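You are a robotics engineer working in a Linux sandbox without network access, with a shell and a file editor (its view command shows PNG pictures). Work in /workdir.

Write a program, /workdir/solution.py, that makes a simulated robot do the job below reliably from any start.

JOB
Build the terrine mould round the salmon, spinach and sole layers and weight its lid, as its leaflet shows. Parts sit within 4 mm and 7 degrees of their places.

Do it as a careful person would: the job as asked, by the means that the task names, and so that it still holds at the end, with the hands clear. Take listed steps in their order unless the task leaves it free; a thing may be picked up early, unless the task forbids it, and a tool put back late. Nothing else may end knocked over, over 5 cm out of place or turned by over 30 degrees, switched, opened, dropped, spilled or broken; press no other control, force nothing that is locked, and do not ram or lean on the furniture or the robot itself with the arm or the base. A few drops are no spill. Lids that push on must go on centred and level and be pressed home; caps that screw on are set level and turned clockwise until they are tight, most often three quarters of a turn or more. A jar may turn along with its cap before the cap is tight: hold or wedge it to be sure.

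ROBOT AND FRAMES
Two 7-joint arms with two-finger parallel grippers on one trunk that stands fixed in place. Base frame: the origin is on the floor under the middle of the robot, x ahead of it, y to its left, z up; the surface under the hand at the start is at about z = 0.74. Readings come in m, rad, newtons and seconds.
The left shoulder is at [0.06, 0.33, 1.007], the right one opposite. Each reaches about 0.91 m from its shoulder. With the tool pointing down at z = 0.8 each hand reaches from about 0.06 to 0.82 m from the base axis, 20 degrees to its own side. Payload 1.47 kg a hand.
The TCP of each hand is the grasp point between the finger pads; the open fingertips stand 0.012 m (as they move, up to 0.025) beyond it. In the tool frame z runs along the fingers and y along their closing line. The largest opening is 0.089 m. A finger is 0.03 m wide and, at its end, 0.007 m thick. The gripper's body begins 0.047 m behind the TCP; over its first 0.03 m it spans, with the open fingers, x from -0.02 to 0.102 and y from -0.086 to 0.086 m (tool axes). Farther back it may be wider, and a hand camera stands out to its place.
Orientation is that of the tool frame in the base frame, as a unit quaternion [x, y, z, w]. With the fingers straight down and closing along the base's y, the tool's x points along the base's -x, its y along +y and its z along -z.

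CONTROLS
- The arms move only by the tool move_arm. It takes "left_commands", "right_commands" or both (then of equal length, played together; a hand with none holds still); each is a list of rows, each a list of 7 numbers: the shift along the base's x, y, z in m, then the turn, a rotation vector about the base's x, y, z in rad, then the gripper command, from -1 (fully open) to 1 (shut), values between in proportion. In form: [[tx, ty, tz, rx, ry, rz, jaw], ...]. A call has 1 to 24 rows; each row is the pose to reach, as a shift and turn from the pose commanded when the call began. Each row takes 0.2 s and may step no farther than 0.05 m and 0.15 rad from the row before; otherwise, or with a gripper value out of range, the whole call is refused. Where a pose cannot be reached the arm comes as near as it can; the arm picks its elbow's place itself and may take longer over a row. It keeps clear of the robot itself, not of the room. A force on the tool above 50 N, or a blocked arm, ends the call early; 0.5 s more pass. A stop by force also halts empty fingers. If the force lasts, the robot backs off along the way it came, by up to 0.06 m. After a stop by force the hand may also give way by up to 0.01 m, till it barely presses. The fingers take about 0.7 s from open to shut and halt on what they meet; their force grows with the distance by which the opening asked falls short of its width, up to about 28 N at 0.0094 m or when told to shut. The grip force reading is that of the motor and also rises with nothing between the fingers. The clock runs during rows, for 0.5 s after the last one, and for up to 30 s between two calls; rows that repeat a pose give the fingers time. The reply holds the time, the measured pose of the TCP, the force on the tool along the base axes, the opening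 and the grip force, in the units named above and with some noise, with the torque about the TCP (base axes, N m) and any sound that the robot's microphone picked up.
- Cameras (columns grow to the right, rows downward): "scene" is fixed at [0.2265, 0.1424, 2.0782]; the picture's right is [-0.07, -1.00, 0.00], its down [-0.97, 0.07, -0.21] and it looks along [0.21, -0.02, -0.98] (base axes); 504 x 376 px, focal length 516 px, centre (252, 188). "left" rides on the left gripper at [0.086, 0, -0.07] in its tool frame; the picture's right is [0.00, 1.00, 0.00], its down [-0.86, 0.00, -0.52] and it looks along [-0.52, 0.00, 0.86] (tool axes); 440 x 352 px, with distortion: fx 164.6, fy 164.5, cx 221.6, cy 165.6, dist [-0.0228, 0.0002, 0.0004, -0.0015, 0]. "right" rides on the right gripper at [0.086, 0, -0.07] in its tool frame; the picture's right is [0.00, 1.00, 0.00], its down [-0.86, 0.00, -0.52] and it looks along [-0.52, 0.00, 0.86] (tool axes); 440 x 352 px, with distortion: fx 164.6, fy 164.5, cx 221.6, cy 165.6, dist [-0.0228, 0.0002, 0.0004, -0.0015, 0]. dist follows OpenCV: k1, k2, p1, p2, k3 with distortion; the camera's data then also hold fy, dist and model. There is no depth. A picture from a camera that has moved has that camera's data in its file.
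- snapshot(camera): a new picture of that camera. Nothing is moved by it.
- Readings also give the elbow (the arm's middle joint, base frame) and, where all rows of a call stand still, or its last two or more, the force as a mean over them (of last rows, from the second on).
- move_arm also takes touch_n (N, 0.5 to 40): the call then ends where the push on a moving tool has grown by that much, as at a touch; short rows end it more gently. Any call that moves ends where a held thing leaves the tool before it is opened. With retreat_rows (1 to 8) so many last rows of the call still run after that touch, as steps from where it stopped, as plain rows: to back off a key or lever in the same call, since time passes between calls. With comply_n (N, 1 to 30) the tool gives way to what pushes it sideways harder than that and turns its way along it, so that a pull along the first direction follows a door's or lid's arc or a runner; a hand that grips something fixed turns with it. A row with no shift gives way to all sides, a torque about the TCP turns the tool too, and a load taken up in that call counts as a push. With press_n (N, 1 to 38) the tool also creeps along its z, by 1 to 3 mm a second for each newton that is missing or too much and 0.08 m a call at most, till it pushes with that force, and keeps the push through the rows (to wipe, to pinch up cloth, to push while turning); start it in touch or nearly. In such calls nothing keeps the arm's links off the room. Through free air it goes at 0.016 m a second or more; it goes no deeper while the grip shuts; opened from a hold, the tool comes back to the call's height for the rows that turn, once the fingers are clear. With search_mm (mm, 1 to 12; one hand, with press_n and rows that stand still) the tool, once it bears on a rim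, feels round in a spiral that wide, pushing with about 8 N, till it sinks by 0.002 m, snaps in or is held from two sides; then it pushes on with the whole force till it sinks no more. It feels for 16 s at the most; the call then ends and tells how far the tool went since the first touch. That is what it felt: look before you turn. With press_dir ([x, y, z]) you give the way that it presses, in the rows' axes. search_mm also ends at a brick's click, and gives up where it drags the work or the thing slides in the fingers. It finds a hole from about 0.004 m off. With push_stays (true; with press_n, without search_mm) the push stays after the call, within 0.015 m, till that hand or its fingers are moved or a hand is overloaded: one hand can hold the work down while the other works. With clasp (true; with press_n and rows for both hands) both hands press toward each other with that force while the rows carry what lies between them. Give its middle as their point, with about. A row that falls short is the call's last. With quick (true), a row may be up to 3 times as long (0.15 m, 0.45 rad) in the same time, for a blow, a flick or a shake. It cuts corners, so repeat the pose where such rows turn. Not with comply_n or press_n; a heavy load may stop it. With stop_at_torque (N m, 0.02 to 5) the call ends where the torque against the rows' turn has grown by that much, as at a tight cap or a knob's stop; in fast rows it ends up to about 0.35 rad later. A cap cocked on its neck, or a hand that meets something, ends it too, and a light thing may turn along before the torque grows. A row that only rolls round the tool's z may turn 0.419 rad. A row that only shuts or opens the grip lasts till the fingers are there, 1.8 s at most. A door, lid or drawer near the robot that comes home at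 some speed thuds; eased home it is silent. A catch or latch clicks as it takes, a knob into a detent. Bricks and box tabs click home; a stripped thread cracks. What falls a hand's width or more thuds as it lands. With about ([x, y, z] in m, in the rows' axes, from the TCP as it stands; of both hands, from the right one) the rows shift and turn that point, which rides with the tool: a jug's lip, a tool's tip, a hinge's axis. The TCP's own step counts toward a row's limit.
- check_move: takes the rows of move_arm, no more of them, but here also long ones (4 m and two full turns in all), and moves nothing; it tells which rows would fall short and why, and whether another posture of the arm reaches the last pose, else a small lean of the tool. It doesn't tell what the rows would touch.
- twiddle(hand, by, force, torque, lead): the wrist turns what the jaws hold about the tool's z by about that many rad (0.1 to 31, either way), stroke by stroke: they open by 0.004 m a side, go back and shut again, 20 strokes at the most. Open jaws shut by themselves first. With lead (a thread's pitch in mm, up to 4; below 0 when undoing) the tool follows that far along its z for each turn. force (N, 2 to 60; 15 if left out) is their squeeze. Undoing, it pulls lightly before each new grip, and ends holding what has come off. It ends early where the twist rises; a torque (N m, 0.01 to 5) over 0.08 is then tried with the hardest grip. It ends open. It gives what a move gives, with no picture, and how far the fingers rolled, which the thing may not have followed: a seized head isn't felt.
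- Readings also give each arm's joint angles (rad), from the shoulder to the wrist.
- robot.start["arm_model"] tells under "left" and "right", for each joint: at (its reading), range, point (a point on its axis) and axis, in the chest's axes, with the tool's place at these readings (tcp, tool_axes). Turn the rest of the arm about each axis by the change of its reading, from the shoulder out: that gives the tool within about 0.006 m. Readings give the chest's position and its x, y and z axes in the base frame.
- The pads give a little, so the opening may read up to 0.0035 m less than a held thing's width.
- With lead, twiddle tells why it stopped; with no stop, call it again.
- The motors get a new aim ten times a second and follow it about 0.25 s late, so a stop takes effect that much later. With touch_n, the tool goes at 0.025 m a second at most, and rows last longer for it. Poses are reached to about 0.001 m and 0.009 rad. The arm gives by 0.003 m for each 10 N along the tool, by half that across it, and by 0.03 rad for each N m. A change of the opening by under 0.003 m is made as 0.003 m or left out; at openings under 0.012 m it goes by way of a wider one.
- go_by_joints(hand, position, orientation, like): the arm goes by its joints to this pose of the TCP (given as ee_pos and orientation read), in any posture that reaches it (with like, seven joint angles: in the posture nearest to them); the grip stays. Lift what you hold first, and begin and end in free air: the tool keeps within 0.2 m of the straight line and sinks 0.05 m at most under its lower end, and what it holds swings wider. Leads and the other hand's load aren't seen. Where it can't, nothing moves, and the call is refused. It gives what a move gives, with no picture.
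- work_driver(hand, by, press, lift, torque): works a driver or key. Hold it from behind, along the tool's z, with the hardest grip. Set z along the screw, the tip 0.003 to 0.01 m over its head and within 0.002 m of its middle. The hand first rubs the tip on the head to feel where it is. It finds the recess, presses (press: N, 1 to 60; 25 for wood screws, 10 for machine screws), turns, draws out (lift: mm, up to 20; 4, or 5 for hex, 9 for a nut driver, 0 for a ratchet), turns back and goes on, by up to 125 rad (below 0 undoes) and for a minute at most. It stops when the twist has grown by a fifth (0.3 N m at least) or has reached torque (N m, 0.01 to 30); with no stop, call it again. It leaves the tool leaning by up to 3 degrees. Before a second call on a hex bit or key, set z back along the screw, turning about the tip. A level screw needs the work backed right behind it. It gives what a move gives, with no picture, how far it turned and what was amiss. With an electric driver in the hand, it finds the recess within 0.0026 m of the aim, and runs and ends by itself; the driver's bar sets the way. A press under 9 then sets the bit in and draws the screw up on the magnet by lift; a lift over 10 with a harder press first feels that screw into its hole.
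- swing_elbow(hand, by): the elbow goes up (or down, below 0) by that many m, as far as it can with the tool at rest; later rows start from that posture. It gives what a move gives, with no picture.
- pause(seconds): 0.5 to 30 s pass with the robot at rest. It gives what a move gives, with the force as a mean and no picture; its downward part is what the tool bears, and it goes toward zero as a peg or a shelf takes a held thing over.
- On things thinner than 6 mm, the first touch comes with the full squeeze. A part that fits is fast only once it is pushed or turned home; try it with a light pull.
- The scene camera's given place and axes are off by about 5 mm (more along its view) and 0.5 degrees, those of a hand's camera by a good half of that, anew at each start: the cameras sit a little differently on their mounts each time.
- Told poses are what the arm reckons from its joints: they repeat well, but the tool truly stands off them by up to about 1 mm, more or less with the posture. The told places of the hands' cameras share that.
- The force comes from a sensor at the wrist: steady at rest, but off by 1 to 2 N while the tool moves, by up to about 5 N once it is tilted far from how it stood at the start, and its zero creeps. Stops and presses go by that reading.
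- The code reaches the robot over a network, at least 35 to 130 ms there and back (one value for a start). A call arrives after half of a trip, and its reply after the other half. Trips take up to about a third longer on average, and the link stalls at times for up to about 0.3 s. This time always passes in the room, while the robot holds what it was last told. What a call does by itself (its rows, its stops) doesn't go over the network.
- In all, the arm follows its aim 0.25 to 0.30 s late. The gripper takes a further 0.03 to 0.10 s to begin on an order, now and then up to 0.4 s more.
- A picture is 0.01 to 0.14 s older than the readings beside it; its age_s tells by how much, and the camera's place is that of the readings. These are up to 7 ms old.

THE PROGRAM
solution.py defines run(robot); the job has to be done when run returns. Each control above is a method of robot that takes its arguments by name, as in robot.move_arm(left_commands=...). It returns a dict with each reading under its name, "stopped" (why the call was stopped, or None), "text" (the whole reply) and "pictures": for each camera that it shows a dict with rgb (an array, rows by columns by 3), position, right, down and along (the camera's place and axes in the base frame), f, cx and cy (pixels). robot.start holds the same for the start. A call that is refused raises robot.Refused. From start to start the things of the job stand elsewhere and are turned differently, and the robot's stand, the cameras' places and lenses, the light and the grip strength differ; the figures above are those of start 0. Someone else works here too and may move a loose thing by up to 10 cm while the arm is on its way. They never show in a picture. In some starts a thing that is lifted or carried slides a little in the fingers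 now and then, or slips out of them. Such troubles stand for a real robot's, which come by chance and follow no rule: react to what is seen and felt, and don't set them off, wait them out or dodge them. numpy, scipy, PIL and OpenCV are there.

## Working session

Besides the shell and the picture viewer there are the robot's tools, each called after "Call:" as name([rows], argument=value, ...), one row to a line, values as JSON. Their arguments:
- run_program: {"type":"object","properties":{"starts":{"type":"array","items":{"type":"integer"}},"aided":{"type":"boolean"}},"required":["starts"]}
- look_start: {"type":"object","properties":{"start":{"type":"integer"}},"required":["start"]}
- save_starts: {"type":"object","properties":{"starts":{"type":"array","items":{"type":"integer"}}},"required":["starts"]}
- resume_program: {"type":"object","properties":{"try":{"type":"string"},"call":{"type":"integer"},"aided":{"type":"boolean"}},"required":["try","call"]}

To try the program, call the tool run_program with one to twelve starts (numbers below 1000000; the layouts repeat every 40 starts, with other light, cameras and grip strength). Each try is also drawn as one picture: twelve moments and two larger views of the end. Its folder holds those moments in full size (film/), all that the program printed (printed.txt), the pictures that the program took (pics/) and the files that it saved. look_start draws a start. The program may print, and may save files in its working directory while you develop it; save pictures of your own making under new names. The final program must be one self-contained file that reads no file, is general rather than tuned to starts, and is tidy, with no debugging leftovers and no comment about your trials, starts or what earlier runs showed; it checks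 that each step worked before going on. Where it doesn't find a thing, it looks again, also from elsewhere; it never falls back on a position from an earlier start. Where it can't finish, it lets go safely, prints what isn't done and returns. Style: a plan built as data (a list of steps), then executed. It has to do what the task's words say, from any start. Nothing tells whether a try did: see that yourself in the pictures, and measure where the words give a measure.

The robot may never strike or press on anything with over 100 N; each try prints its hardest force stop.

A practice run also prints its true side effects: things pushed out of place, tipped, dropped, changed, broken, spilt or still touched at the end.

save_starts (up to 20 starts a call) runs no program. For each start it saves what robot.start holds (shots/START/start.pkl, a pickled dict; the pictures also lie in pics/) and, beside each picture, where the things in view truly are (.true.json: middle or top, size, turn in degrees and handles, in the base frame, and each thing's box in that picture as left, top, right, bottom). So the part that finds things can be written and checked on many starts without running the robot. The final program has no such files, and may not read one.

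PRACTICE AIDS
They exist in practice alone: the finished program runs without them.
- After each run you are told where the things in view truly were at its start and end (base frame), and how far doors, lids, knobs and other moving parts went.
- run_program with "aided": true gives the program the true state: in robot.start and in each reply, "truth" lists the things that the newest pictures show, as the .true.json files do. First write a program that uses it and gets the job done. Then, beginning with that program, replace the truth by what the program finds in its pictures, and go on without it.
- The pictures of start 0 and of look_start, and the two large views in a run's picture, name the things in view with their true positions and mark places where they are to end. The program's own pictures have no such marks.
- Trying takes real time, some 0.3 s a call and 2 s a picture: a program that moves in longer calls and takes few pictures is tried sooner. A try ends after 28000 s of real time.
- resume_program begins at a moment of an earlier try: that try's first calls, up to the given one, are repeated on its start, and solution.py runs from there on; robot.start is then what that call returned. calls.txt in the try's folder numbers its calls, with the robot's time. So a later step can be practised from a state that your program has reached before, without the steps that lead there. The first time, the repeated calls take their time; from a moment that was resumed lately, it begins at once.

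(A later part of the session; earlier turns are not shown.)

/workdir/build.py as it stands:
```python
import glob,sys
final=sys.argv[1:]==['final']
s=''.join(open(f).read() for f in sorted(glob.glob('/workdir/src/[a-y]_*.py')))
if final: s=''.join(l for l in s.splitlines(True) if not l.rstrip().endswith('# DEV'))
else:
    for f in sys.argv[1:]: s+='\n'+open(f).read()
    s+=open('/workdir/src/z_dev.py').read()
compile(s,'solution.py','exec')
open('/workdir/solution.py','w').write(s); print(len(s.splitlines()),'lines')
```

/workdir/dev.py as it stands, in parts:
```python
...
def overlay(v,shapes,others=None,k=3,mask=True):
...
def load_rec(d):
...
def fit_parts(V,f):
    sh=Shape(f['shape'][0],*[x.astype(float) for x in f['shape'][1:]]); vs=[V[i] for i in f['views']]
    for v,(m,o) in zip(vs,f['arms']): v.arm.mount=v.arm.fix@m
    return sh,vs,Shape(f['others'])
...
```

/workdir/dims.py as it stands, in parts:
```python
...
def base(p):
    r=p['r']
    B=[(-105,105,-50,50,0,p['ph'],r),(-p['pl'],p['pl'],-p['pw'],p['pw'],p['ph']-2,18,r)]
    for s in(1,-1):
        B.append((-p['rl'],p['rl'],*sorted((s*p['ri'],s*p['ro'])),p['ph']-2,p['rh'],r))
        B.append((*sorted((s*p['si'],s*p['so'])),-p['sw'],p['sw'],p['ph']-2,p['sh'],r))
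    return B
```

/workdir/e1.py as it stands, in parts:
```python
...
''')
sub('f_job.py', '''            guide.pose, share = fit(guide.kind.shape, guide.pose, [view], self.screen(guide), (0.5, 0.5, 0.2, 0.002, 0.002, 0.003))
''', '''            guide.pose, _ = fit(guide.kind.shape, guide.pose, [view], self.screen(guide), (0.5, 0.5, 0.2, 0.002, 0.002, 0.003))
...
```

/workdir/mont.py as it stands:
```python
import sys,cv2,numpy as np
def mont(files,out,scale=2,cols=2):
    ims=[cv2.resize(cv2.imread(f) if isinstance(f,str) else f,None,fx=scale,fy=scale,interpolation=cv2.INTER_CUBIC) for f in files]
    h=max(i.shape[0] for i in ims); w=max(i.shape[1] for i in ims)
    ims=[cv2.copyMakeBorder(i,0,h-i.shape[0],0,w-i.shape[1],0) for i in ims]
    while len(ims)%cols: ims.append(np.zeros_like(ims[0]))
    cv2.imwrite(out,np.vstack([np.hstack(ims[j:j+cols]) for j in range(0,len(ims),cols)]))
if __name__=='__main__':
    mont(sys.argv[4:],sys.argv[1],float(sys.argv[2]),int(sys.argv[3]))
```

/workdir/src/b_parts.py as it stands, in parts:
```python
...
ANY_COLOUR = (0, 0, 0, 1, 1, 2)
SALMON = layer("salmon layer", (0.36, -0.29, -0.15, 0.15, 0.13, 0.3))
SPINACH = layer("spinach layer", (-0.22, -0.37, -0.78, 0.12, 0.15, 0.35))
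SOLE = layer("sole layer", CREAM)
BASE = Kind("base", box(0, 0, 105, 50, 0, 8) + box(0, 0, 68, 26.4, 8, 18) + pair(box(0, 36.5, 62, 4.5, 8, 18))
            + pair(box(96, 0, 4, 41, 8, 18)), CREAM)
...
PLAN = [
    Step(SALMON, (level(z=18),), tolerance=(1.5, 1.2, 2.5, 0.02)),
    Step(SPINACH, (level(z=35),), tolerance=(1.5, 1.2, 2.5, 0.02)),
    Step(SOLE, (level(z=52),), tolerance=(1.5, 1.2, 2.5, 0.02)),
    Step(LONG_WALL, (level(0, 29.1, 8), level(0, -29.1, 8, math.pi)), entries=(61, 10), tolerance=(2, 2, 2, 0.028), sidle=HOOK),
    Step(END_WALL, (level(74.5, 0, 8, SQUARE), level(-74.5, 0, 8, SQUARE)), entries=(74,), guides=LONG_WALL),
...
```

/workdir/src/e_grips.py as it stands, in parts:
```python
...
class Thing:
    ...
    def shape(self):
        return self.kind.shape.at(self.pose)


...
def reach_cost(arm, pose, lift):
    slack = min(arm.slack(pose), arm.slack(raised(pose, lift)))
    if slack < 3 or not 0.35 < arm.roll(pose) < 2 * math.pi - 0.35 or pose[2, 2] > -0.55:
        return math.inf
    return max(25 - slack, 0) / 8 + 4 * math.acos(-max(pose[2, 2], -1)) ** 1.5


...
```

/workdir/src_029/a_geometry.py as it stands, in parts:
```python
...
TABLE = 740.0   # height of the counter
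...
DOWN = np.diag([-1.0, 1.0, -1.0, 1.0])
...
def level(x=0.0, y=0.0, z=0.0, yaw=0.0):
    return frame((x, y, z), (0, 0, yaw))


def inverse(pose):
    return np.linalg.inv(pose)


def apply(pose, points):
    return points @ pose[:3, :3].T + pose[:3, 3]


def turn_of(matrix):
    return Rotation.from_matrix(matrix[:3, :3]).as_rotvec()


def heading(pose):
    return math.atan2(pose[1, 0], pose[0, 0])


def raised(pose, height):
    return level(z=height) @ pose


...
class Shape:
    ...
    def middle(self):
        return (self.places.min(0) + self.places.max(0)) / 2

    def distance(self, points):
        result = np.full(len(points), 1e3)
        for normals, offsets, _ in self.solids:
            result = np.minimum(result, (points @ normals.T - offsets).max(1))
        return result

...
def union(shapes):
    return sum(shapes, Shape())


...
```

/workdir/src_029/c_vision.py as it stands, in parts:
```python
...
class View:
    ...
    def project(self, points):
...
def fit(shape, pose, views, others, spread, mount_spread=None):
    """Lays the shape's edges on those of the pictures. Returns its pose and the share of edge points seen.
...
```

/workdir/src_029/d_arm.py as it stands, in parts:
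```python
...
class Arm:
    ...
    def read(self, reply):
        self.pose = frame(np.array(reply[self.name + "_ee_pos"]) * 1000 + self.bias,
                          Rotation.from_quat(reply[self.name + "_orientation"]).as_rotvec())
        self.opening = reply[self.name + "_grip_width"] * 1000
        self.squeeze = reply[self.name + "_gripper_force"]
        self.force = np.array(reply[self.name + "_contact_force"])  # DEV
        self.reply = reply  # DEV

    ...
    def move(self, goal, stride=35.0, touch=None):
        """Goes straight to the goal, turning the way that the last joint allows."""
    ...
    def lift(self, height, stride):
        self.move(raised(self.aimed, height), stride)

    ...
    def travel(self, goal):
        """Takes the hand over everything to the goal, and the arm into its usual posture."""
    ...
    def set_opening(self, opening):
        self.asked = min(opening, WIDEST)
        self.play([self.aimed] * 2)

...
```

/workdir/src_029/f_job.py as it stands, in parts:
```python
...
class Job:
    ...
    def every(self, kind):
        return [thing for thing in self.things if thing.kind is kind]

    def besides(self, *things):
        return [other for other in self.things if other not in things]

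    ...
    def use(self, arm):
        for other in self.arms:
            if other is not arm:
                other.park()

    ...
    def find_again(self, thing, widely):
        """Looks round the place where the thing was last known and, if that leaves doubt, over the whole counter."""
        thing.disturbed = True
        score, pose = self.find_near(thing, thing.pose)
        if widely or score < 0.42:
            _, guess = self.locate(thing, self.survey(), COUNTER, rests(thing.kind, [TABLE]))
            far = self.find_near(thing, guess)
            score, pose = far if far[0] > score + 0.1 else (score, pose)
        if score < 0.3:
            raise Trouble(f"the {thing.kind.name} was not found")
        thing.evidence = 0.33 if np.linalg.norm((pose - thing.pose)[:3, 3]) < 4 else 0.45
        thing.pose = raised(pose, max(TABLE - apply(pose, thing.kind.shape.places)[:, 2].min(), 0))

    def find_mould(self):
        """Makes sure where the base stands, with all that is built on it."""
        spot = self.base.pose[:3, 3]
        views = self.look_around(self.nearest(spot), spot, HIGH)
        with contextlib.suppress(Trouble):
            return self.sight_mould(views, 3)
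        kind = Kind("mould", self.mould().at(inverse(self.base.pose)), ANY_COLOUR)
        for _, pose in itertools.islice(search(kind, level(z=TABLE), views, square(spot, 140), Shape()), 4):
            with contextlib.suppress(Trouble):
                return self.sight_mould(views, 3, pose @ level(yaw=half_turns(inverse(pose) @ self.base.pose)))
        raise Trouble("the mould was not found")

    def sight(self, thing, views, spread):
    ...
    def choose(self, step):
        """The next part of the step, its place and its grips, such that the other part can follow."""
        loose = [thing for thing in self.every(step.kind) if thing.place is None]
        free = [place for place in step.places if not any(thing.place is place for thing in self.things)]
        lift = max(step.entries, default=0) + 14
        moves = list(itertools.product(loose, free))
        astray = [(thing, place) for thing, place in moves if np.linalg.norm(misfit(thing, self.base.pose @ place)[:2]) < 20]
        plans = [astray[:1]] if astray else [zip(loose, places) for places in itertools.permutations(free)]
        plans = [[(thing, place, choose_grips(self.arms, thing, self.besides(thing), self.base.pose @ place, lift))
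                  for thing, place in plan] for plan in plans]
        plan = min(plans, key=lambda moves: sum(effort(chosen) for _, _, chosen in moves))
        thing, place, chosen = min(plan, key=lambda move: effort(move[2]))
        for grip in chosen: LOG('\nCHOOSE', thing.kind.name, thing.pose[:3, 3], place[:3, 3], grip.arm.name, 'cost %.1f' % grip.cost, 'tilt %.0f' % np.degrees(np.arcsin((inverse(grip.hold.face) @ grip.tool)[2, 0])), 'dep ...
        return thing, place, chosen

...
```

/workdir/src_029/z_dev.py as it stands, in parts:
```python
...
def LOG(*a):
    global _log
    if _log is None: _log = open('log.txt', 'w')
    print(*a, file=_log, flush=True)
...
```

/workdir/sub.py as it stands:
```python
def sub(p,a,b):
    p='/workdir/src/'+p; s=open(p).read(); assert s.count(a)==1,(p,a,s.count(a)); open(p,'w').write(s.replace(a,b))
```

```bash
cd /workdir && cat > x_resume.py <<'E'
_P0 = PLAN[0]; PLAN[:] = PLAN[1:3]
_GAP = None
_loc = Job.locate
def loc2(self, thing, views, area, ways):
    if thing.kind is SALMON:
        thing.place = _P0.places[0]
        return 1.0, self.base.pose @ thing.place
    return _loc(self, thing, views, area, ways)
Job.locate = loc2
_ts = Job.take_stock
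def ts2(self):
    _ts(self)
    sp, so = self.every(SPINACH)[0], self.every(SOLE)[0]
    self.find_again(sp, False)
    if _GAP is not None:
        # push the spinach toward the sole with the flat of one finger of the shut hand
        arm = self.arms[1]; self.use(arm)
        away = so.pose @ level(yaw=0 if (inverse(so.pose) @ sp.pose)[1, 3] > 0 else math.pi)
        x = (inverse(away) @ sp.pose)[0, 3]
        at = lambda y, z, f: away @ level(x, y, z, math.pi * f) @ DOWN
        f = min((0, 1), key=lambda f: reach_cost(arm, at(100, 25, f), 50))
        arm.set_opening(0); arm.travel(at(105, 80, f)); arm.move(at(105, 28, f), 10)
        arm.move(at(72 + _GAP + 7, 28, f), 1.5, touch=6); arm.move(at(105, 28, f), 5); arm.lift(80, 20)
        self.find_again(sp, False)
    LOG('GAP', (inverse(so.pose) @ sp.pose)[:3, 3], turn_of(inverse(so.pose) @ sp.pose) * 1e3)
Job.take_stock = ts2
E
python3 build.py x_resume.py
```

```text
1341 lines
```

Call:
resume_program(try="030_start230", call=83)

```text
start 230: the program ran to its end; ended at 323 s after 70 calls; force stops 0; side effects: none; picture: runs/032_start230/film.png
truly, at the start (base frame, m): mould base middle [0.655, -0.019, 0.749], turned -86.0 degrees; long wall middle [0.61, 0.261, 0.785], turned -84.0 degrees; end wall middle [0.558, 0.301, 0.785], turned -84.0 degrees; wall clamp middle [0.466, 0.29, 0.749], turned -152.0 degrees; long wall middle [0.658, 0.266, 0.785], turned -84.0 degrees; end wall middle [0.567, 0.211, 0.785], turned -84.0 degrees; wall clamp middle [0.746, 0.14, 0.757], turned -53.0 degrees; salmon layer middle [0.566, -0.278, 0.752], turned -92.0 degrees; spinach layer middle [0.644, -0.281, 0.752], turned -92.0 degrees; sole layer middle [0.488, -0.275, 0.752],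 turned -92.0 degrees; press lid middle [0.473, -0.05, 0.759], turned -65.0 degrees; press weight middle [0.755, -0.102, 0.755], turned 0.0 degrees; press weight middle [0.551, 0.069, 0.755], turned -150.0 degrees; fillet tray middle [0.566, -0.278, 0.744], turned -92.0 degrees; draining rack middle [0.586, 0.259, 0.75], turned -84.0 degrees; wire rack middle [0.506, 0.49, 0.755], turned -90.0 degrees
truly, at the end (base frame, m): mould base middle [0.655, -0.019, 0.749], turned -86.0 degrees; long wall middle [0.61, 0.261, 0.785], turned -84.0 degrees; end wall middle [0.558, 0.301, 0.785], turned -84.0 degrees; wall clamp middle [0.466, 0.29, 0.749], turned -152.0 degrees; long wall middle [0.658, 0.266, 0.785], turned -84.0 degrees; end wall middle [0.567, 0.211, 0.785], turned -84.0 degrees; wall clamp middle [0.746, 0.14, 0.757], turned -53.0 degrees; salmon layer middle [0.654, -0.018, 0.766], turned -86.0 degrees; spinach layer middle [0.547, -0.288, 0.752], turned -98.0 degrees; sole layer middle [0.488, -0.275, 0.752], turned -92.0 degrees; press lid middle [0.473, -0.05, 0.759], turned -65.0 degrees; press weight middle [0.755, -0.102, 0.755], turned 0.0 degrees; press weight middle [0.551, 0.069, 0.755], turned -150.0 degrees; wire rack middle [0.506, 0.49, 0.755], turned -90.0 degrees; wood chip cup middle [0.474, 0.637, 0.75], turned -90.0 degrees; spirit burner middle [0.556, 0.637, 0.758], turned -90.0 degrees
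Stopped, as the base was not found. Not done: spinach layer, sole layer
```

```bash
cd /workdir && python3 - <<'E'
s=open('x_resume.py').read()
s=s.replace("    _ts(self)\n","    global BASE\n    keep = BASE; BASE = replace(BASE, shape=BASE.shape + SALMON.shape.at(_P0.places[0]), colour=ANY_COLOUR)\n    _ts(self); self.base.kind = BASE = keep\n")
open('x_resume.py','w').write(s)
E
grep calibrate runs/032_start230/log.txt; python3 build.py x_resume.py
```

```text
calibrate right [ 490.9 -278.4  739.9] 0.35 [ 2.8  2.3 -6.1] [  6.7  -3.6 -10.7]
calibrate right [ 491.2 -289.8  740. ] 0.33 [-0.9  1.3 -2.2] [ 6.4  6.7 -0.7]
calibrate right [ 486.1 -280.7  740. ] 0.34 [-0.9 -0.7 -8.4] [ 5.8 -2.7 -0.7]
1343 lines
```

Call:
resume_program(try="030_start230", call=83)

```text
start 230: the program ran to its end; ended at 737 s after 250 calls; force stops 0; side effects: none; picture: runs/033_start230/film.png
truly, at the start (base frame, m): mould base middle [0.655, -0.019, 0.749], turned -86.0 degrees; long wall middle [0.61, 0.261, 0.785], turned -84.0 degrees; end wall middle [0.558, 0.301, 0.785], turned -84.0 degrees; wall clamp middle [0.466, 0.29, 0.749], turned -152.0 degrees; long wall middle [0.658, 0.266, 0.785], turned -84.0 degrees; end wall middle [0.567, 0.211, 0.785], turned -84.0 degrees; wall clamp middle [0.746, 0.14, 0.757], turned -53.0 degrees; salmon layer middle [0.566, -0.278, 0.752], turned -92.0 degrees; spinach layer middle [0.644, -0.281, 0.752], turned -92.0 degrees; sole layer middle [0.488, -0.275, 0.752], turned -92.0 degrees; press lid middle [0.473, -0.05, 0.759], turned -65.0 degrees; press weight middle [0.755, -0.102, 0.755], turned 0.0 degrees; press weight middle [0.551, 0.069, 0.755], turned -150.0 degrees; fillet tray middle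 [0.566, -0.278, 0.744], turned -92.0 degrees; draining rack middle [0.586, 0.259, 0.75], turned -84.0 degrees; wire rack middle [0.506, 0.49, 0.755], turned -90.0 degrees
truly, at the end (base frame, m): mould base middle [0.655, -0.019, 0.749], turned -86.0 degrees; long wall middle [0.61, 0.261, 0.785], turned -84.0 degrees; end wall middle [0.558, 0.301, 0.785], turned -84.0 degrees; wall clamp middle [0.466, 0.29, 0.749], turned -152.0 degrees; long wall middle [0.658, 0.266, 0.785], turned -84.0 degrees; end wall middle [0.567, 0.211, 0.785], turned -84.0 degrees; wall clamp middle [0.746, 0.14, 0.757], turned -53.0 degrees; salmon layer middle [0.654, -0.018, 0.766], turned -86.0 degrees; spinach layer middle [0.655, -0.017, 0.783], turned -87.0 degrees; sole layer middle [0.655, -0.019, 0.8], turned -86.0 degrees; press lid middle [0.473, -0.05, 0.759], turned -65.0 degrees; press weight middle [0.755, -0.102, 0.755], turned 0.0 degrees; press weight middle [0.551, 0.069, 0.755], turned -150.0 degrees; wire rack middle [0.506, 0.49, 0.755], turned -90.0 degrees; wood chip cup middle [0.474, 0.637, 0.75], turned -90.0 degrees; spirit burner middle [0.556, 0.637, 0.758], turned -90.0 degrees
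Once more: the hand met something beside the spinach layer
Once more: the hand met something beside the spinach layer
Once more: the hand met something beside the spinach layer
Once more: the hand met something beside the spinach layer
Once more: the hand met something beside the spinach layer
The mould is built.
```

```bash
cd /workdir && grep -E 'calibrate|GAP|TROUBLE|CHOOSE|^locate.*layer|^sight|TOUCH|^slip|INSPECT' runs/033_start230/log.txt | cut -c1-150; grep -A16 -m1 CHOOSE runs/033_start230/log.txt | cut -c1-170
```

```text
calibrate right [655.6 -18.6 739.8] 0.71 [ 4.4 -0.2 -2.5] [ 3.2 -6.8 -1.2]
calibrate left [654.8 -18.2 739.7] 0.66 [ 0.8 -0.7  5. ] [-4.1 -5.8  4.9]
locate spinach layer [ 547.6 -286.5  752.2] tilt 0 83 0.64
locate sole layer [ 488.5 -274.5  752.6] tilt 0 88 0.66
locate spinach layer [ 547.6 -288.1  752.6] tilt 6 82 0.61
GAP [-11.3 -58.7   0.3] [  97.9  -34.1 -102.4]
CHOOSE spinach layer [ 546.8 -287.7  744.3] [ 0.  0. 35.] right cost 6.2 tilt -5 depth 14.5 lean 0.0 at [ 0.  0. 17.]
sight spinach layer [ 545.5 -289.8  743.3] [-1.3 -2.1 -1.1] [13.1 -1.7  1.8] 0.64
sight spinach layer [ 545.7 -289.5  742.6] [ 0.2  0.3 -0.6] [-25.    0.3  -1.6] 0.72
  move r 3 [ 548.  -291.3  769.1] err [ 0.4 -0.3  2.7] [ 2  1 -1] F [-0.5  0.4  1.1] w 51.2/0.7 t 314.1 stopped in row 3 (right hand): TOUCH; the 
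TROUBLE the hand met something beside the spinach layer
locate spinach layer [ 547.6 -287.9  753.5] tilt 2 82 0.56
CHOOSE spinach layer [ 547.4 -287.9  745. ] [ 0.  0. 35.] right cost 5.0 tilt 10 depth 14.5 lean 0.0 at [ 0.  0. 17.]
sight spinach layer [ 545.9 -290.   744.7] [-1.5 -2.1 -0.3] [-2.2 -3.5  2.5] 0.53
sight spinach layer [ 546.7 -290.2  743.4] [ 0.8 -0.2 -1.3] [41.   9.5 -1.7] 0.88
  move r 8 [ 547.6 -293.3  773.9] err [ 0.3  0.4 -0.5] [-4 -1 -1] F [-0.1  0.5 -0.6] w 52.7/0.0 t 375.6 stopped in row 8 (right hand): TOUCH; the 
TROUBLE the hand met something beside the spinach layer
locate spinach layer [ 547.6 -288.   753.1] tilt 2 82 0.62
CHOOSE spinach layer [ 547.3 -288.   744.6] [ 0.  0. 35.] right cost 7.7 tilt -5 depth 14.5 lean 0.0 at [ 0.  0. 17.]
sight spinach layer [ 546.3 -289.2  742.7] [-1.1 -1.3 -1.9] [ 9.1 -1.4  0.5] 0.74
sight spinach layer [ 546.4 -289.   742.3] [ 0.1  0.2 -0.4] [-10.2  -2.2  -0.5] 0.67
  move r 7 [ 547.  -290.2  771.9] err [ 0.2 -0.2  2.3] [ 6  6 -2] F [-0.5  0.8 -0.1] w 52.7/0.4 t 433.6 stopped in row 7 (right hand): TOUCH; the 
TROUBLE the hand met something beside the spinach layer
locate spinach layer [ 547.6 -288.3  752.5] tilt 4 82 0.63
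locate spinach layer [ 547.3 -286.6  751.8] tilt 3 83 0.63
locate spinach layer [ 547.6 -288.5  753.7] tilt 2 82 0.58
CHOOSE spinach layer [ 547.  -287.9  744. ] [ 0.  0. 35.] right cost 8.5 tilt 10 depth 14.5 lean 0.0 at [ 0.  0. 17.]
sight spinach layer [ 546.  -289.4  742.6] [-1.1 -1.5 -1.4] [ 3.2 -6.9  2.6] 0.74
sight spinach layer [ 546.3 -289.5  741.8] [ 0.4 -0.1 -0.8] [-17.2  19.6  -8.7] 0.84
  move r 4 [ 548.1 -292.   769.3] err [0.4 0.1 2.2] [1 4 3] F [ 0.2 -0.1  0.4] w 53.3/0.5 t 550.8 stopped in row 4 (right hand): TOUCH; the 
TROUBLE the hand met something beside the spinach layer
locate spinach layer [ 547.5 -288.6  753.7] tilt 8 82 0.63
CHOOSE spinach layer [ 546.4 -288.3  745.3] [ 0.  0. 35.] right cost 12.6 tilt -5 depth 14.5 lean 0.0 at [ 0.  0. 17.]
sight spinach layer [ 544.8 -289.7  744.3] [-1.6 -1.3 -0.9] [17.3  1.5  2.4] 0.67
sight spinach layer [ 545.  -289.7  742.8] [ 0.2 -0.1 -1.5] [-4.1  7.9  0.3] 0.68
  move r 3 [ 548.6 -291.7  769.1] err [ 0.6 -0.3  3.1] [ 3  2 -5] F [-0.5 -0.1  1. ] w 50.8/0.0 t 609.2 stopped in row 3 (right hand): TOUCH; the 
TROUBLE the hand met something beside the spinach layer
locate spinach layer [ 547.5 -289.2  754.4] tilt 7 82 0.57
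CHOOSE spinach layer [ 546.6 -289.   746. ] [ 0.  0. 35.] right cost 12.4 tilt 15 depth 14.5 lean 0.0 at [ 0.  0. 17.]
sight spinach layer [ 545.1 -290.   745.2] [-1.5 -1.  -0.8] [ 1.4 -8.8 -0.9] 0.53
sight spinach layer [ 545.3 -289.5  743.6] [ 0.3  0.5 -1.6] [11.8 -9.4  0.8] 0.72
slip [ 0.1  0.3 -0.7] [ 5.9 -1.6  0.5] w 47.1/6.7
  move r 10 [656.  -22.7 802.6] err [0.2 0.3 3. ] [ 0 -2  2] F [ 0.5  0.  -0.1] w 47.1/5.5 t 684.4 stopped in row 7 (right hand): TOUCH; the 
INSPECT spinach layer 0.83 [ 0.8 -0.1  0.5 12.5]  -6.0 0.88/0.81
CHOOSE sole layer [ 488.5 -274.5  744.1] [ 0.  0. 52.] right cost 0.0 tilt 0 depth 14.5 lean 0.0 at [ 0.  0. 17.]
sight sole layer [ 484.7 -274.7  743.5] [-3.8 -0.2 -0.6] [  0.2  -0.3 -39.4] 1.0
sight sole layer [ 484.7 -274.6  743.2] [ 0.1  0.1 -0.3] [ 0.1 -0.3  0.3] 0.99
slip [ 0.5  0.1 -0.5] [-3.7  0.  -2.9] w 46.5/4.5
  move r 10 [655.7 -19.3 814.5] err [ 0.1 -0.   2.2] [-3  0 -1] F [ 0.4  0.  -0.3] w 46.5/4.3 t 723.0 stopped in row 9 (right hand): TOUCH; the 
INSPECT sole layer 0.55 [ 0.1 -0.1 -0.4  2.4]  0.0 0.83/0.71
CHOOSE spinach layer [ 546.8 -287.7  744.3] [ 0.  0. 35.] right cost 6.2 tilt -5 depth 14.5 lean 0.0 at [ 0.  0. 17.]
  move r 2 [ 499.2 -295.5  945.3] err [ 0.1 -0.1 -0. ] [ 0  2 -1] F [-0.1  0.7 -0.6] w 50.8/0.1 t 301.7 
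  joints r [ 472.5 -277.5  945. ] err [0.4 0.5 0.1] q [ 0.2 -0.2 -0.1  2.3 -0.   1.   0.3] t 303.4 
  move r 5 [ 472.5 -277.5  830.7] err [-0.3 -0.5 -0.3] [-2  2  1] F [-0.3  0.4 -0.6] w 50.8/0.1 t 305.0 
  off [-0.1 -0.6 -0.2] [0 1 1]
  look 15 fit# 71
sight spinach layer [ 545.5 -289.8  743.3] [-1.3 -2.1 -1.1] [13.1 -1.7  1.8] 0.64
  move r 16 [ 547.8 -292.2  829.6] err [ 0.5  0.2 -0.1] [-3  3 -2] F [-0.5  0.4 -0.6] w 50.8/0.0 t 309.1 
  move r 4 [ 549.7 -293.3  790. ] err [0.7 0.2 0.4] [-3  3 -2] F [-0.7  0.2 -0.1] w 50.8/0.0 t 310.4 
  off [0.8 0.4 0.3] [-3  2 -1]
  look 16 fit# 77
sight spinach layer [ 545.7 -289.5  742.6] [ 0.2  0.3 -0.6] [-25.    0.3  -1.6] 0.72
  move r 8 [ 548.3 -291.4  772.1] err [-0.  -0.3 -0.1] [ 2  1 -1] F [0.1 0.  0.3] w 50.8/0.0 t 312.8 
  move r 3 [ 548.  -291.3  769.1] err [ 0.4 -0.3  2.7] [ 2  1 -1] F [-0.5  0.4  1.1] w 51.2/0.7 t 314.1 stopped in row 3 (right hand): TOUCH; the 
TROUBLE the hand met something beside the spinach layer
  move r 2 [ 548.3 -291.4  771.8] err [ 0.1 -0.2 -0.1] [ 2  1 -1] F [-0.2  0.5 -0.5] w 60.1/0.0 t 315.2 
  move r 5 [ 550.7 -292.2  796.7] err [-0.3 -0.4 -0.4] [ 2  1 -1] F [-0.3  0.6 -0.3] w 60.1/0.1 t 316.8 
```

```bash
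cd /workdir && cat dev.py; cat > t12.py <<'E'
from dev import *
views,fits=load_rec('033_start230')
for k,f in enumerate(fits):
    if f['who']=='sight' and len(f['views'])==2 and f['spread'][0]==0.6 and f['pose'][0,3]>520: print(k,f['views'],end='; ')
E
OMP_NUM_THREADS=1 python3 t12.py
```

```text
import glob,pickle,json,numpy as np,cv2,time,sys
from mont import mont
for f in sorted(glob.glob('/workdir/src/[a-y]_*.py')): exec(compile(open(f).read(),f,'exec'))
LOG=lambda *a:None
np.set_printoptions(precision=2,suppress=True,linewidth=200)
class FakeArm:
    def __init__(s,name,mount=None):
        s.name=name; s.opening=9; s.offset=np.eye(4)
        s.told_mount=np.eye(4); s.told_mount[:3,:3]=np.array([[0,1,0],[-.8557,0,-.5175],[-.5175,0,.8557]]).T; s.told_mount[:3,3]=[86,.9,-70]
        if mount is not None: s.told_mount=mount
        s.mount=CAMERA_MOUNT.copy()
def tool_of(st,h):
    T=np.eye(4);T[:3,:3]=Rotation.from_quat(st[h+'_orientation']).as_matrix();T[:3,3]=np.array(st[h+'_ee_pos'])*1e3;return T
KN={'fillet tray':TRAY,'mould base':BASE,'draining rack':RACK,'salmon layer':SALMON,'spinach layer':SPINACH,'sole layer':SOLE,'long wall':LONG_WALL,'end wall':END_WALL,'wall clamp':CLAMP,'press lid':LID,'press weight':WEIGHT}
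def true_pose(t):
    k=KN[t['name']]; return level(t['centre'][0]*1e3,t['centre'][1]*1e3,t['foot_top_z'][0]*1e3,np.radians(t['yaw']+(90 if k is CLAMP else 0)))
def load7(i):
    S,st,cams=pickle.load(open(f'/workdir/runs/007_start{i}/shots.pkl','rb'))
    arms={h:FakeArm(h,inverse(tool_of(st,h))@camera_pose(cams[h])) for h in('left','right')}
    V=[];T=[]
    for tag,h,p,w,tr in S:
        arms[h].opening=w*1e3; v=View(p,arms[h]); v.tag=tag; V.append(v)
        for t in tr:
            if not any(o['name']==t['name'] and np.linalg.norm(np.subtract(o['centre'],t['centre']))<.005 for o in T): T.append(t)
    return arms,V,T
L7=[0,2,4,5,12,18,20,21,29,30,33,38]
def overlay(v,shapes,others=None,k=3,mask=True):
    im=v.image[:300,:,::-1].copy()
    if mask: im[v.clear[:300]==0]=im[v.clear[:300]==0]*.8+(0,40,0)
    im=cv2.resize(np.clip(im,0,255).astype(np.uint8),None,fx=k,fy=k,interpolation=cv2.INTER_CUBIC)
    for i,s in enumerate(shapes):
        oth=union(shapes[:i]+shapes[i+1:])
        P,_,_,_=v.profiles(s,oth,np.zeros(1))
        for u in v.project(P): cv2.circle(im,tuple(int(a) for a in ((u+.5)*k-.5).round()),1,[(0,0,255),(255,0,255),(255,255,0),(0,255,255)][i%4],-1)
    return im
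def load_rec(d):
    vs,fs=pickle.load(open(f'/workdir/runs/{d}/rec.pkl','rb'))
    class Lazy(dict):
        def __len__(s): return len(vs)
        def __getitem__(s,i):
            if isinstance(i,slice): return [s[k] for k in range(*i.indices(len(vs)))]
            if i not in s:
                v=vs[i]; a=FakeArm(v['name']); a.opening=v['opening']; a.fix=CAMERA_MOUNT@inverse(v.get('told_mount',CAMERA_MOUNT)); a.mount=a.fix@v['mount']
                s[i]=View(v['picture'],a)
            return dict.__getitem__(s,i)
    return Lazy(),fs
def fit_parts(V,f):
    sh=Shape(f['shape'][0],*[x.astype(float) for x in f['shape'][1:]]); vs=[V[i] for i in f['views']]
    for v,(m,o) in zip(vs,f['arms']): v.arm.mount=v.arm.fix@m
    return sh,vs,Shape(f['others'])
def show_fit(V,f,k=3,start=False):
    sh,vs,oth=fit_parts(V,f); v=vs[0]
    im=cv2.resize(np.clip(v.image[:300,:,::-1],0,255).astype(np.uint8),None,fx=k,fy=k,interpolation=cv2.INTER_CUBIC)
    P,_,_,_=v.profiles(sh.at(f['pose'] if start else f['result'][0]),oth,np.zeros(1))
    for u in v.project(P): cv2.circle(im,tuple(int(a) for a in ((u+.5)*k-.5).round()),1,(0,0,255),-1)
    return im
def kind_of(sh):
    n=len(sh.solids); e=np.ptp(sh.places,axis=0)
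    return {9:LONG_WALL,3:CLAMP,4:LID}.get(n) or (END_WALL if e[2]>70 else WEIGHT if e[2]>25 else SALMON)
77 [15, 16]; 112 [23, 24]; 147 [31, 32]; 217 [48, 49]; 252 [56, 57]; 287 [64, 65]; 
```

```bash
cd /workdir && cat > t12.py <<'E'
from dev import *
V,fits=load_rec('033_start230')
ims=[]
for k in (77,112,147,217,252,287):
    f=fits[k]; sh,vs,oth=fit_parts(V,f)
    p=f['result'][0]; m=apply(p,sh.middle)
    flat=level(547.6,-288.3,744,heading(p))
    a,s1=fit(sh,flat,vs[:1],oth,(4,4,.4,.003,.003,.06)); b,s2=fit(sh,a,vs,oth,(.6,.6,.4,.003,.003,.009))
    print(k,'loose',m,turn_of(level(yaw=-heading(p))@p)*1e3,round(f['result'][1],2),'| flat',apply(b,sh.middle),round(np.degrees(heading(b)),1),turn_of(level(yaw=-heading(b))@b)*1e3,round(s2,2))
    if k in(77,147):
        for v in vs:
            im=overlay(v,[sh.at(b)],k=3,mask=False); c=(v.project(m)*3).astype(int); im=cv2.copyMakeBorder(im,300,300,300,300,0); ims.append(im[c[1]+50:c[1]+550,c[0]-50:c[0]+650])
cv2.imwrite('v/a.png',np.vstack([np.hstack(ims[:2]),np.hstack(ims[2:])]))
E
OMP_NUM_THREADS=1 python3 t12.py
```

```text
77 loose [ 546.49 -289.79  751.09] [ 96.53 -17.96   0.87] 0.7 | flat [ 546.68 -289.88  752.05] 82.1 [-0.07 -0.37 -0.  ] 0.66
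112 loose [ 547.04 -290.58  751.87] [ 41.19 -33.86   0.7 ] 0.59 | flat [ 547.37 -290.37  752.37] 82.1 [ 0.18 -0.27  0.  ] 0.61
147 loose [ 546.62 -289.07  750.82] [26.95 -6.31  0.09] 0.7 | flat [ 546.61 -289.54  751.97] 82.1 [-0.02  0.03  0.  ] 0.62
217 loose [ 546.97 -289.75  750.32] [ 76.66 -14.03   0.54] 0.72 | flat [ 547.5  -289.9   752.18] 81.9 [ 0.07 -0.26  0.  ] 0.58
252 loose [ 546.2  -290.08  751.24] [141.77 -21.84   1.55] 0.67 | flat [ 546.51 -289.73  752.13] 82.1 [-0.2  -0.09 -0.  ] 0.57
287 loose [ 546.14 -289.76  752.1 ] [ 99.09 -21.88   1.09] 0.47 | flat [ 546.81 -287.59  752.1 ] 82.1 [-0.05 -0.33 -0.  ] 0.4
```

View /workdir/v/a.png

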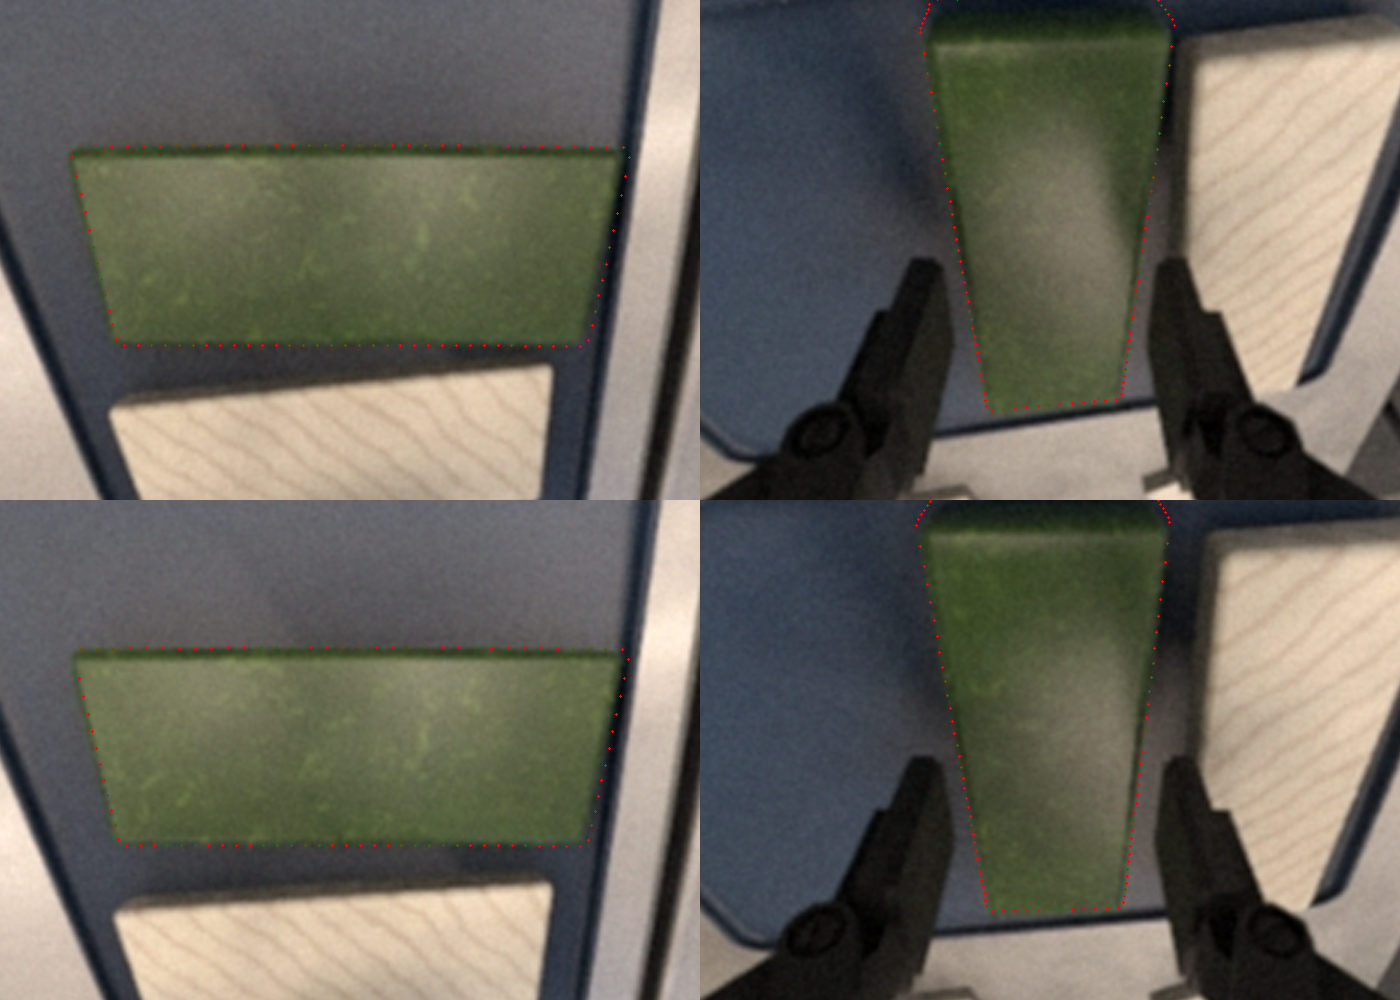

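```bash
cd /workdir && python3 - <<'E'
from sub import sub
sub('f_job.py','''        thing.pose = raised(pose, max(TABLE - apply(pose, thing.kind.shape.places)[:, 2].min(), 0))
''','''        thing.pose = raised(pose, max(TABLE - apply(pose, thing.kind.shape.places)[:, 2].min(), 0))
        self.settle(thing)

    def settle(self, thing):
        """A thing that seems nearly upright, with nothing under it to hold it askew, stands level."""
        places, others = thing.kind.shape.places, union(other.shape for other in self.besides(thing))
        for foot in (TABLE, thing.kind.foot):
            pose = level(*thing.shape.middle[:2], foot, heading(thing.pose))
            stray = abs(apply(pose, places) - apply(thing.pose, places)).max()
            if stray < 6 and others.distance(apply(raised(pose, 1.5), places)).min() > 0.5:
                thing.pose, thing.disturbed = pose, False
                LOG('settled', foot, round(stray, 1))  # DEV
                return
''')
sub('f_job.py',"'depth', grip.hold.depth,","'depth', grip.hold.depth, 'room', grip.hold.room, grip.hold.shove,")
s=open('x_resume.py').read().replace('PLAN[1:3]','PLAN[1:2]'); open('x_resume.py','w').write(s)
E
python3 build.py x_resume.py
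```

```text
1355 lines
```

Call:
resume_program(try="030_start230", call=83)

```text
start 230: the program ran to its end; ended at 1002 s after 354 calls; force stops 0; side effects: none; picture: runs/034_start230/film.png
truly, at the start (base frame, m): mould base middle [0.655, -0.019, 0.749], turned -86.0 degrees; long wall middle [0.61, 0.261, 0.785], turned -84.0 degrees; end wall middle [0.558, 0.301, 0.785], turned -84.0 degrees; wall clamp middle [0.466, 0.29, 0.749], turned -152.0 degrees; long wall middle [0.658, 0.266, 0.785], turned -84.0 degrees; end wall middle [0.567, 0.211, 0.785], turned -84.0 degrees; wall clamp middle [0.746, 0.14, 0.757], turned -53.0 degrees; salmon layer middle [0.566, -0.278, 0.752], turned -92.0 degrees; spinach layer middle [0.644, -0.281, 0.752], turned -92.0 degrees; sole layer middle [0.488, -0.275, 0.752], turned -92.0 degrees; press lid middle [0.473, -0.05, 0.759], turned -65.0 degrees; press weight middle [0.755, -0.102, 0.755], turned 0.0 degrees; press weight middle [0.551, 0.069, 0.755], turned -150.0 degrees; fillet tray middle [0.566, -0.278, 0.744], turned -92.0 degrees; draining rack middle [0.586, 0.259, 0.75], turned -84.0 degrees; wire rack middle [0.506, 0.49, 0.755], turned -90.0 degrees
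truly, at the end (base frame, m): mould base middle [0.655, -0.019, 0.749], turned -86.0 degrees; long wall middle [0.61, 0.261, 0.785], turned -84.0 degrees; end wall middle [0.558, 0.301, 0.785], turned -84.0 degrees; wall clamp middle [0.466, 0.29, 0.749], turned -152.0 degrees; long wall middle [0.658, 0.266, 0.785], turned -84.0 degrees; end wall middle [0.567, 0.211, 0.785], turned -84.0 degrees; wall clamp middle [0.746, 0.14, 0.757], turned -53.0 degrees; salmon layer middle [0.654, -0.018, 0.766], turned -86.0 degrees; spinach layer middle [0.547, -0.288, 0.752], turned -98.0 degrees; sole layer middle [0.484, -0.275, 0.752], turned -94.0 degrees; press lid middle [0.473, -0.05, 0.759], turned -65.0 degrees; press weight middle [0.755, -0.102, 0.755], turned 0.0 degrees; press weight middle [0.551, 0.069, 0.755], turned -150.0 degrees; wire rack middle [0.506, 0.49, 0.755], turned -90.0 degrees; wood chip cup middle [0.474, 0.637, 0.75], turned -90.0 degrees; spirit burner middle [0.556, 0.637, 0.758], turned -90.0 degrees
Once more: the hand met something beside the spinach layer
Once more: the hand met something beside the spinach layer
Once more: the hand met something beside the spinach layer
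Once more: the hand met something beside the spinach layer
Once more: the hand met something beside the spinach layer
Once more: the hand met something beside the spinach layer
Once more: the hand met something beside the spinach layer
Once more: the hand met something beside the spinach layer
Once more: the hand met something beside the spinach layer
Once more: the hand met something beside the spinach layer
Stopped, as the spinach layer does not get to its place. Not done: spinach layer
```

```bash
cd /workdir && grep -E 'GAP|TROUBLE|CHOOSE|^locate.*layer|^sight|TOUCH|^slip|INSPECT|settled' runs/034_start230/log.txt | cut -c1-150; sed -i 's/^_GAP = .*/_GAP = 7.5/' x_resume.py; python3 build.py x_resume.py
```

```text
locate spinach layer [ 547.6 -287.1  752.3] tilt 0 83 0.59
locate sole layer [ 488.6 -274.8  752.5] tilt 0 88 0.65
locate spinach layer [ 547.3 -288.5  752.6] tilt 5 82 0.66
settled 744.0 4.0
GAP [-11.8 -59.1  -0. ] [  -0.     1.5 -105.5]
CHOOSE spinach layer [ 547.3 -288.5  744. ] [ 0.  0. 35.] right cost 4.6 tilt -5 depth 14.5 room 2.5 0 lean 0.0 at [ 0.  0. 17.]
sight spinach layer [ 546.7 -288.   743.8] [-0.6  0.5 -0.2] [0.1 0.  0.4] 0.62
sight spinach layer [ 546.9 -287.9  743.5] [ 0.2  0.1 -0.3] [-0.3 -0.   2.6] 0.82
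  move r 8 [ 546.8 -288.8  773.1] err [-0.3  0.1  2.5] [ 3  5 -6] F [-0.4  0.   0.2] w 50.8/0.3 t 311.0 stopped in row 8 (right hand): TOUCH; the 
TROUBLE the hand met something beside the spinach layer
locate spinach layer [ 547.5 -288.5  752.9] tilt 6 82 0.62
settled 744.0 4.2
CHOOSE spinach layer [ 547.5 -288.5  744. ] [ 0.  0. 35.] right cost 4.9 tilt 10 depth 14.5 room 2.5 0 lean 0.0 at [ 0.  0. 17.]
sight spinach layer [ 546.5 -289.6  743.9] [-1.  -1.1 -0.1] [ 0. -0.  1.] 0.57
sight spinach layer [ 547.6 -289.2  743.5] [ 1.   0.4 -0.4] [-0.1  0.2 -1.3] 0.81
  move r 3 [ 547.3 -291.   771.1] err [0.4 0.4 3.7] [-4  4 -3] F [-0.7  0.2  1.3] w 51.2/0.2 t 370.0 stopped in row 3 (right hand): TOUCH; the 
TROUBLE the hand met something beside the spinach layer
locate spinach layer [ 547.4 -288.1  752.7] tilt 5 82 0.68
settled 744.0 4.5
CHOOSE spinach layer [ 547.4 -288.1  744. ] [ 0.  0. 35.] right cost 7.6 tilt -5 depth 14.5 room 2.5 0 lean 0.0 at [ 0.  0. 17.]
sight spinach layer [ 546.8 -287.9  743.9] [-0.6  0.2 -0.1] [ 0.1 -0.1 -0.4] 0.65
sight spinach layer [ 546.9 -287.7  743.5] [ 0.1  0.2 -0.4] [-0.3 -0.1  1.1] 0.81
  move r 8 [ 546.8 -288.6  773.1] err [-0.3  0.4  2.3] [-1  6  0] F [-0.1  0.   0. ] w 50.8/0.4 t 425.3 stopped in row 8 (right hand): TOUCH; the 
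TROUBLE the hand met something beside the spinach layer
locate spinach layer [ 547.5 -288.8  753.6] tilt 2 82 0.64
locate spinach layer [ 547.1 -287.1  750.4] tilt 2 83 0.66
locate spinach layer [ 547.6 -288.9  753.7] tilt 2 82 0.6
settled 744.0 1.8
CHOOSE spinach layer [ 547.5 -288.8  744. ] [ 0.  0. 35.] right cost 7.7 tilt 10 depth 14.5 room 4.5 0 lean 0.0 at [ 0.  0. 17.]
sight spinach layer [ 546.6 -289.5  743.9] [-1.  -0.7 -0.1] [ 0.  -0.  -1.3] 0.58
sight spinach layer [ 547.6 -289.4  743.6] [ 1.   0.1 -0.3] [ 0.1  0.3 -0.2] 0.77
  move r 7 [ 547.4 -291.2  774.3] err [-0.   0.1  0.9] [ 0 -1  1] F [0.1 0.  0.2] w 52.7/0.1 t 535.9 stopped in row 7 (right hand): TOUCH; the 
TROUBLE the hand met something beside the spinach layer
locate spinach layer [ 547.5 -288.2  752.1] tilt 6 82 0.67
settled 744.0 4.5
CHOOSE spinach layer [ 547.5 -288.2  744. ] [ 0.  0. 35.] right cost 10.6 tilt -5 depth 14.5 room 2.5 0 lean 0.0 at [ 0.  0. 17.]
sight spinach layer [ 546.5 -289.4  743.9] [-1.  -1.2 -0.1] [0.  0.  0.3] 0.57
sight spinach layer [ 546.7 -289.3  743.5] [ 0.2  0.1 -0.3] [ 0.  -0.1  2.4] 0.7
  move r 8 [ 546.6 -290.2  773.1] err [ 0.5 -0.4  2.1] [ 1  3 -1] F [-0.2  0.   0.1] w 51.2/0.0 t 591.4 stopped in row 8 (right hand): TOUCH; the 
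TROUBLE the hand met something beside the spinach layer
locate spinach layer [ 547.6 -288.1  753.3] tilt 2 82 0.64
settled 744.0 1.9
CHOOSE spinach layer [ 547.6 -288.1  744. ] [ 0.  0. 35.] right cost 10.7 tilt 10 depth 14.5 room 4.5 0 lean 0.0 at [ 0.  0. 17.]
sight spinach layer [ 546.7 -287.9  743.8] [-0.9  0.1 -0.2] [ 0.  -0.1 -1.6] 0.64
sight spinach layer [ 547.5 -288.8  743.4] [ 0.8 -0.9 -0.4] [ 0.6  0.2 -1. ] 0.93
  move r 7 [ 547.2 -290.7  774. ] err [ 0.2 -0.6  0.9] [ 4  1 -5] F [-0.1  0.1  0.4] w 52.7/0.2 t 650.9 stopped in row 7 (right hand): TOUCH; the 
TROUBLE the hand met something beside the spinach layer
locate spinach layer [ 547.6 -289.1  754.5] tilt 6 82 0.59
locate spinach layer [ 547.2 -291.4  750.2] tilt 1 83 0.56
locate spinach layer [ 547.4 -288.   752.6] tilt 5 82 0.62
settled 744.0 4.7
CHOOSE spinach layer [ 547.6 -289.1  744. ] [ 0.  0. 35.] right cost 13.4 tilt -5 depth 14.5 room 4.5 0 lean 0.0 at [ 0.  0. 17.]
sight spinach layer [ 546.4 -289.7  744. ] [-1.2 -0.7 -0. ] [-0.   0.  -0.9] 0.55
sight spinach layer [ 546.5 -289.7  743.6] [ 0.1  0.  -0.3] [0.  0.  0.8] 0.68
  move r 8 [ 546.3 -290.6  773.2] err [ 0.3 -0.4  1.7] [1 0 1] F [-0.1 -0.4  0.5] w 52.7/0.1 t 757.2 stopped in row 8 (right hand): TOUCH; the 
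TROUBLE the hand met something beside the spinach layer
locate spinach layer [ 547.5 -288.2  753. ] tilt 7 82 0.59
settled 744.0 4.1
CHOOSE spinach layer [ 547.5 -288.2  744. ] [ 0.  0. 35.] right cost 13.9 tilt 10 depth 14.5 room 2.5 0 lean 0.0 at [ 0.  0. 17.]
sight spinach layer [ 546.6 -287.9  743.9] [-0.9  0.2 -0.1] [-0.  -0.1 -1.7] 0.61
sight spinach layer [ 547.6 -288.   743.6] [ 1.  -0.  -0.3] [0.6 0.1 0.5] 0.72
  move r 4 [ 547.3 -289.8  771.3] err [-0.2  0.2  3.7] [ 0 -1 -1] F [-0.4  0.   1.7] w 51.2/0.4 t 821.0 stopped in row 3 (right hand): TOUCH; the 
TROUBLE the hand met something beside the spinach layer
locate spinach layer [ 547.6 -288.3  752.4] tilt 5 82 0.65
settled 744.0 4.3
CHOOSE spinach layer [ 547.6 -288.3  744. ] [ 0.  0. 35.] right cost 16.4 tilt -5 depth 14.5 room 4.5 0 lean 0.0 at [ 0.  0. 17.]
sight spinach layer [ 546.4 -289.9  743.9] [-1.2 -1.6 -0.1] [-0.   0.   0.1] 0.55
sight spinach layer [ 546.6 -289.7  743.6] [ 0.2  0.1 -0.4] [-0.1 -0.1  2.3] 0.7
  move r 7 [ 546.5 -290.7  773.2] err [ 0.8 -0.1  1.7] [ 1  3 -7] F [-0.8  0.2  0.4] w 53.3/0.3 t 877.5 stopped in row 7 (right hand): TOUCH; the 
TROUBLE the hand met something beside the spinach layer
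locate spinach layer [ 547.6 -288.8  753.8] tilt 1 82 0.6
locate spinach layer [ 547.7 -286.8  750.6] tilt 1 83 0.67
locate spinach layer [ 547.5 -288.1  752.4] tilt 6 82 0.63
settled 744.0 2.0
CHOOSE spinach layer [ 547.6 -288.8  744. ] [ 0.  0. 35.] right cost 16.6 tilt 10 depth 14.5 room 4.5 0 lean 0.0 at [ 0.  0. 17.]
sight spinach layer [ 546.3 -289.8  743.9] [-1.3 -1.  -0.1] [-0.  -0.  -0.2] 0.54
sight spinach layer [ 547.4 -290.   743.8] [ 1.  -0.2 -0.1] [ 0.5  0.2 -0.2] 0.66
  move r 4 [ 547.1 -291.9  771.4] err [-0.2 -0.2  3.7] [ 0  2 -1] F [-0.7 -0.4  1.9] w 53.3/0.2 t 994.1 stopped in row 4 (right hand): TOUCH; the 
TROUBLE the hand met something beside the spinach layer
1355 lines
```

Call:
resume_program(try="030_start230", call=83)

```text
start 230: the program ran to its end; ended at 860 s after 246 calls; force stops 0; side effects: none; picture: runs/035_start230/film.png
truly, at the start (base frame, m): mould base middle [0.655, -0.019, 0.749], turned -86.0 degrees; long wall middle [0.61, 0.261, 0.785], turned -84.0 degrees; end wall middle [0.558, 0.301, 0.785], turned -84.0 degrees; wall clamp middle [0.466, 0.29, 0.749], turned -152.0 degrees; long wall middle [0.658, 0.266, 0.785], turned -84.0 degrees; end wall middle [0.567, 0.211, 0.785], turned -84.0 degrees; wall clamp middle [0.746, 0.14, 0.757], turned -53.0 degrees; salmon layer middle [0.566, -0.278, 0.752], turned -92.0 degrees; spinach layer middle [0.644, -0.281, 0.752], turned -92.0 degrees; sole layer middle [0.488, -0.275, 0.752], turned -92.0 degrees; press lid middle [0.473, -0.05, 0.759], turned -65.0 degrees; press weight middle [0.755, -0.102, 0.755], turned 0.0 degrees; press weight middle [0.551, 0.069, 0.755], turned -150.0 degrees; fillet tray middle [0.566, -0.278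, 0.744], turned -92.0 degrees; draining rack middle [0.586, 0.259, 0.75], turned -84.0 degrees; wire rack middle [0.506, 0.49, 0.755], turned -90.0 degrees
truly, at the end (base frame, m): mould base middle [0.655, -0.019, 0.749], turned -86.0 degrees; long wall middle [0.61, 0.261, 0.785], turned -84.0 degrees; end wall middle [0.558, 0.301, 0.785], turned -84.0 degrees; wall clamp middle [0.466, 0.29, 0.749], turned -152.0 degrees; long wall middle [0.658, 0.266, 0.785], turned -84.0 degrees; end wall middle [0.567, 0.211, 0.785], turned -84.0 degrees; wall clamp middle [0.746, 0.14, 0.757], turned -53.0 degrees; salmon layer middle [0.654, -0.018, 0.766], turned -86.0 degrees; spinach layer middle [0.536, -0.288, 0.752], turned -93.0 degrees; sole layer middle [0.487, -0.275, 0.752], turned -92.0 degrees; press lid middle [0.473, -0.05, 0.759], turned -65.0 degrees; press weight middle [0.755, -0.102, 0.755], turned 0.0 degrees; press weight middle [0.551, 0.069, 0.755], turned -150.0 degrees; wire rack middle [0.506, 0.49, 0.755], turned -90.0 degrees; wood chip cup middle [0.474, 0.637, 0.75], turned -90.0 degrees; spirit burner middle [0.556, 0.637, 0.758], turned -90.0 degrees
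Once more: no grip takes the spinach layer to its place
Once more: no grip takes the spinach layer to its place
Once more: no grip takes the spinach layer to its place
Once more: no grip takes the spinach layer to its place
Once more: no grip takes the spinach layer to its place
Once more: no grip takes the spinach layer to its place
Once more: no grip takes the spinach layer to its place
Once more: no grip takes the spinach layer to its place
Once more: no grip takes the spinach layer to its place
Once more: no grip takes the spinach layer to its place
Stopped, as the spinach layer does not get to its place. Not done: spinach layer
```

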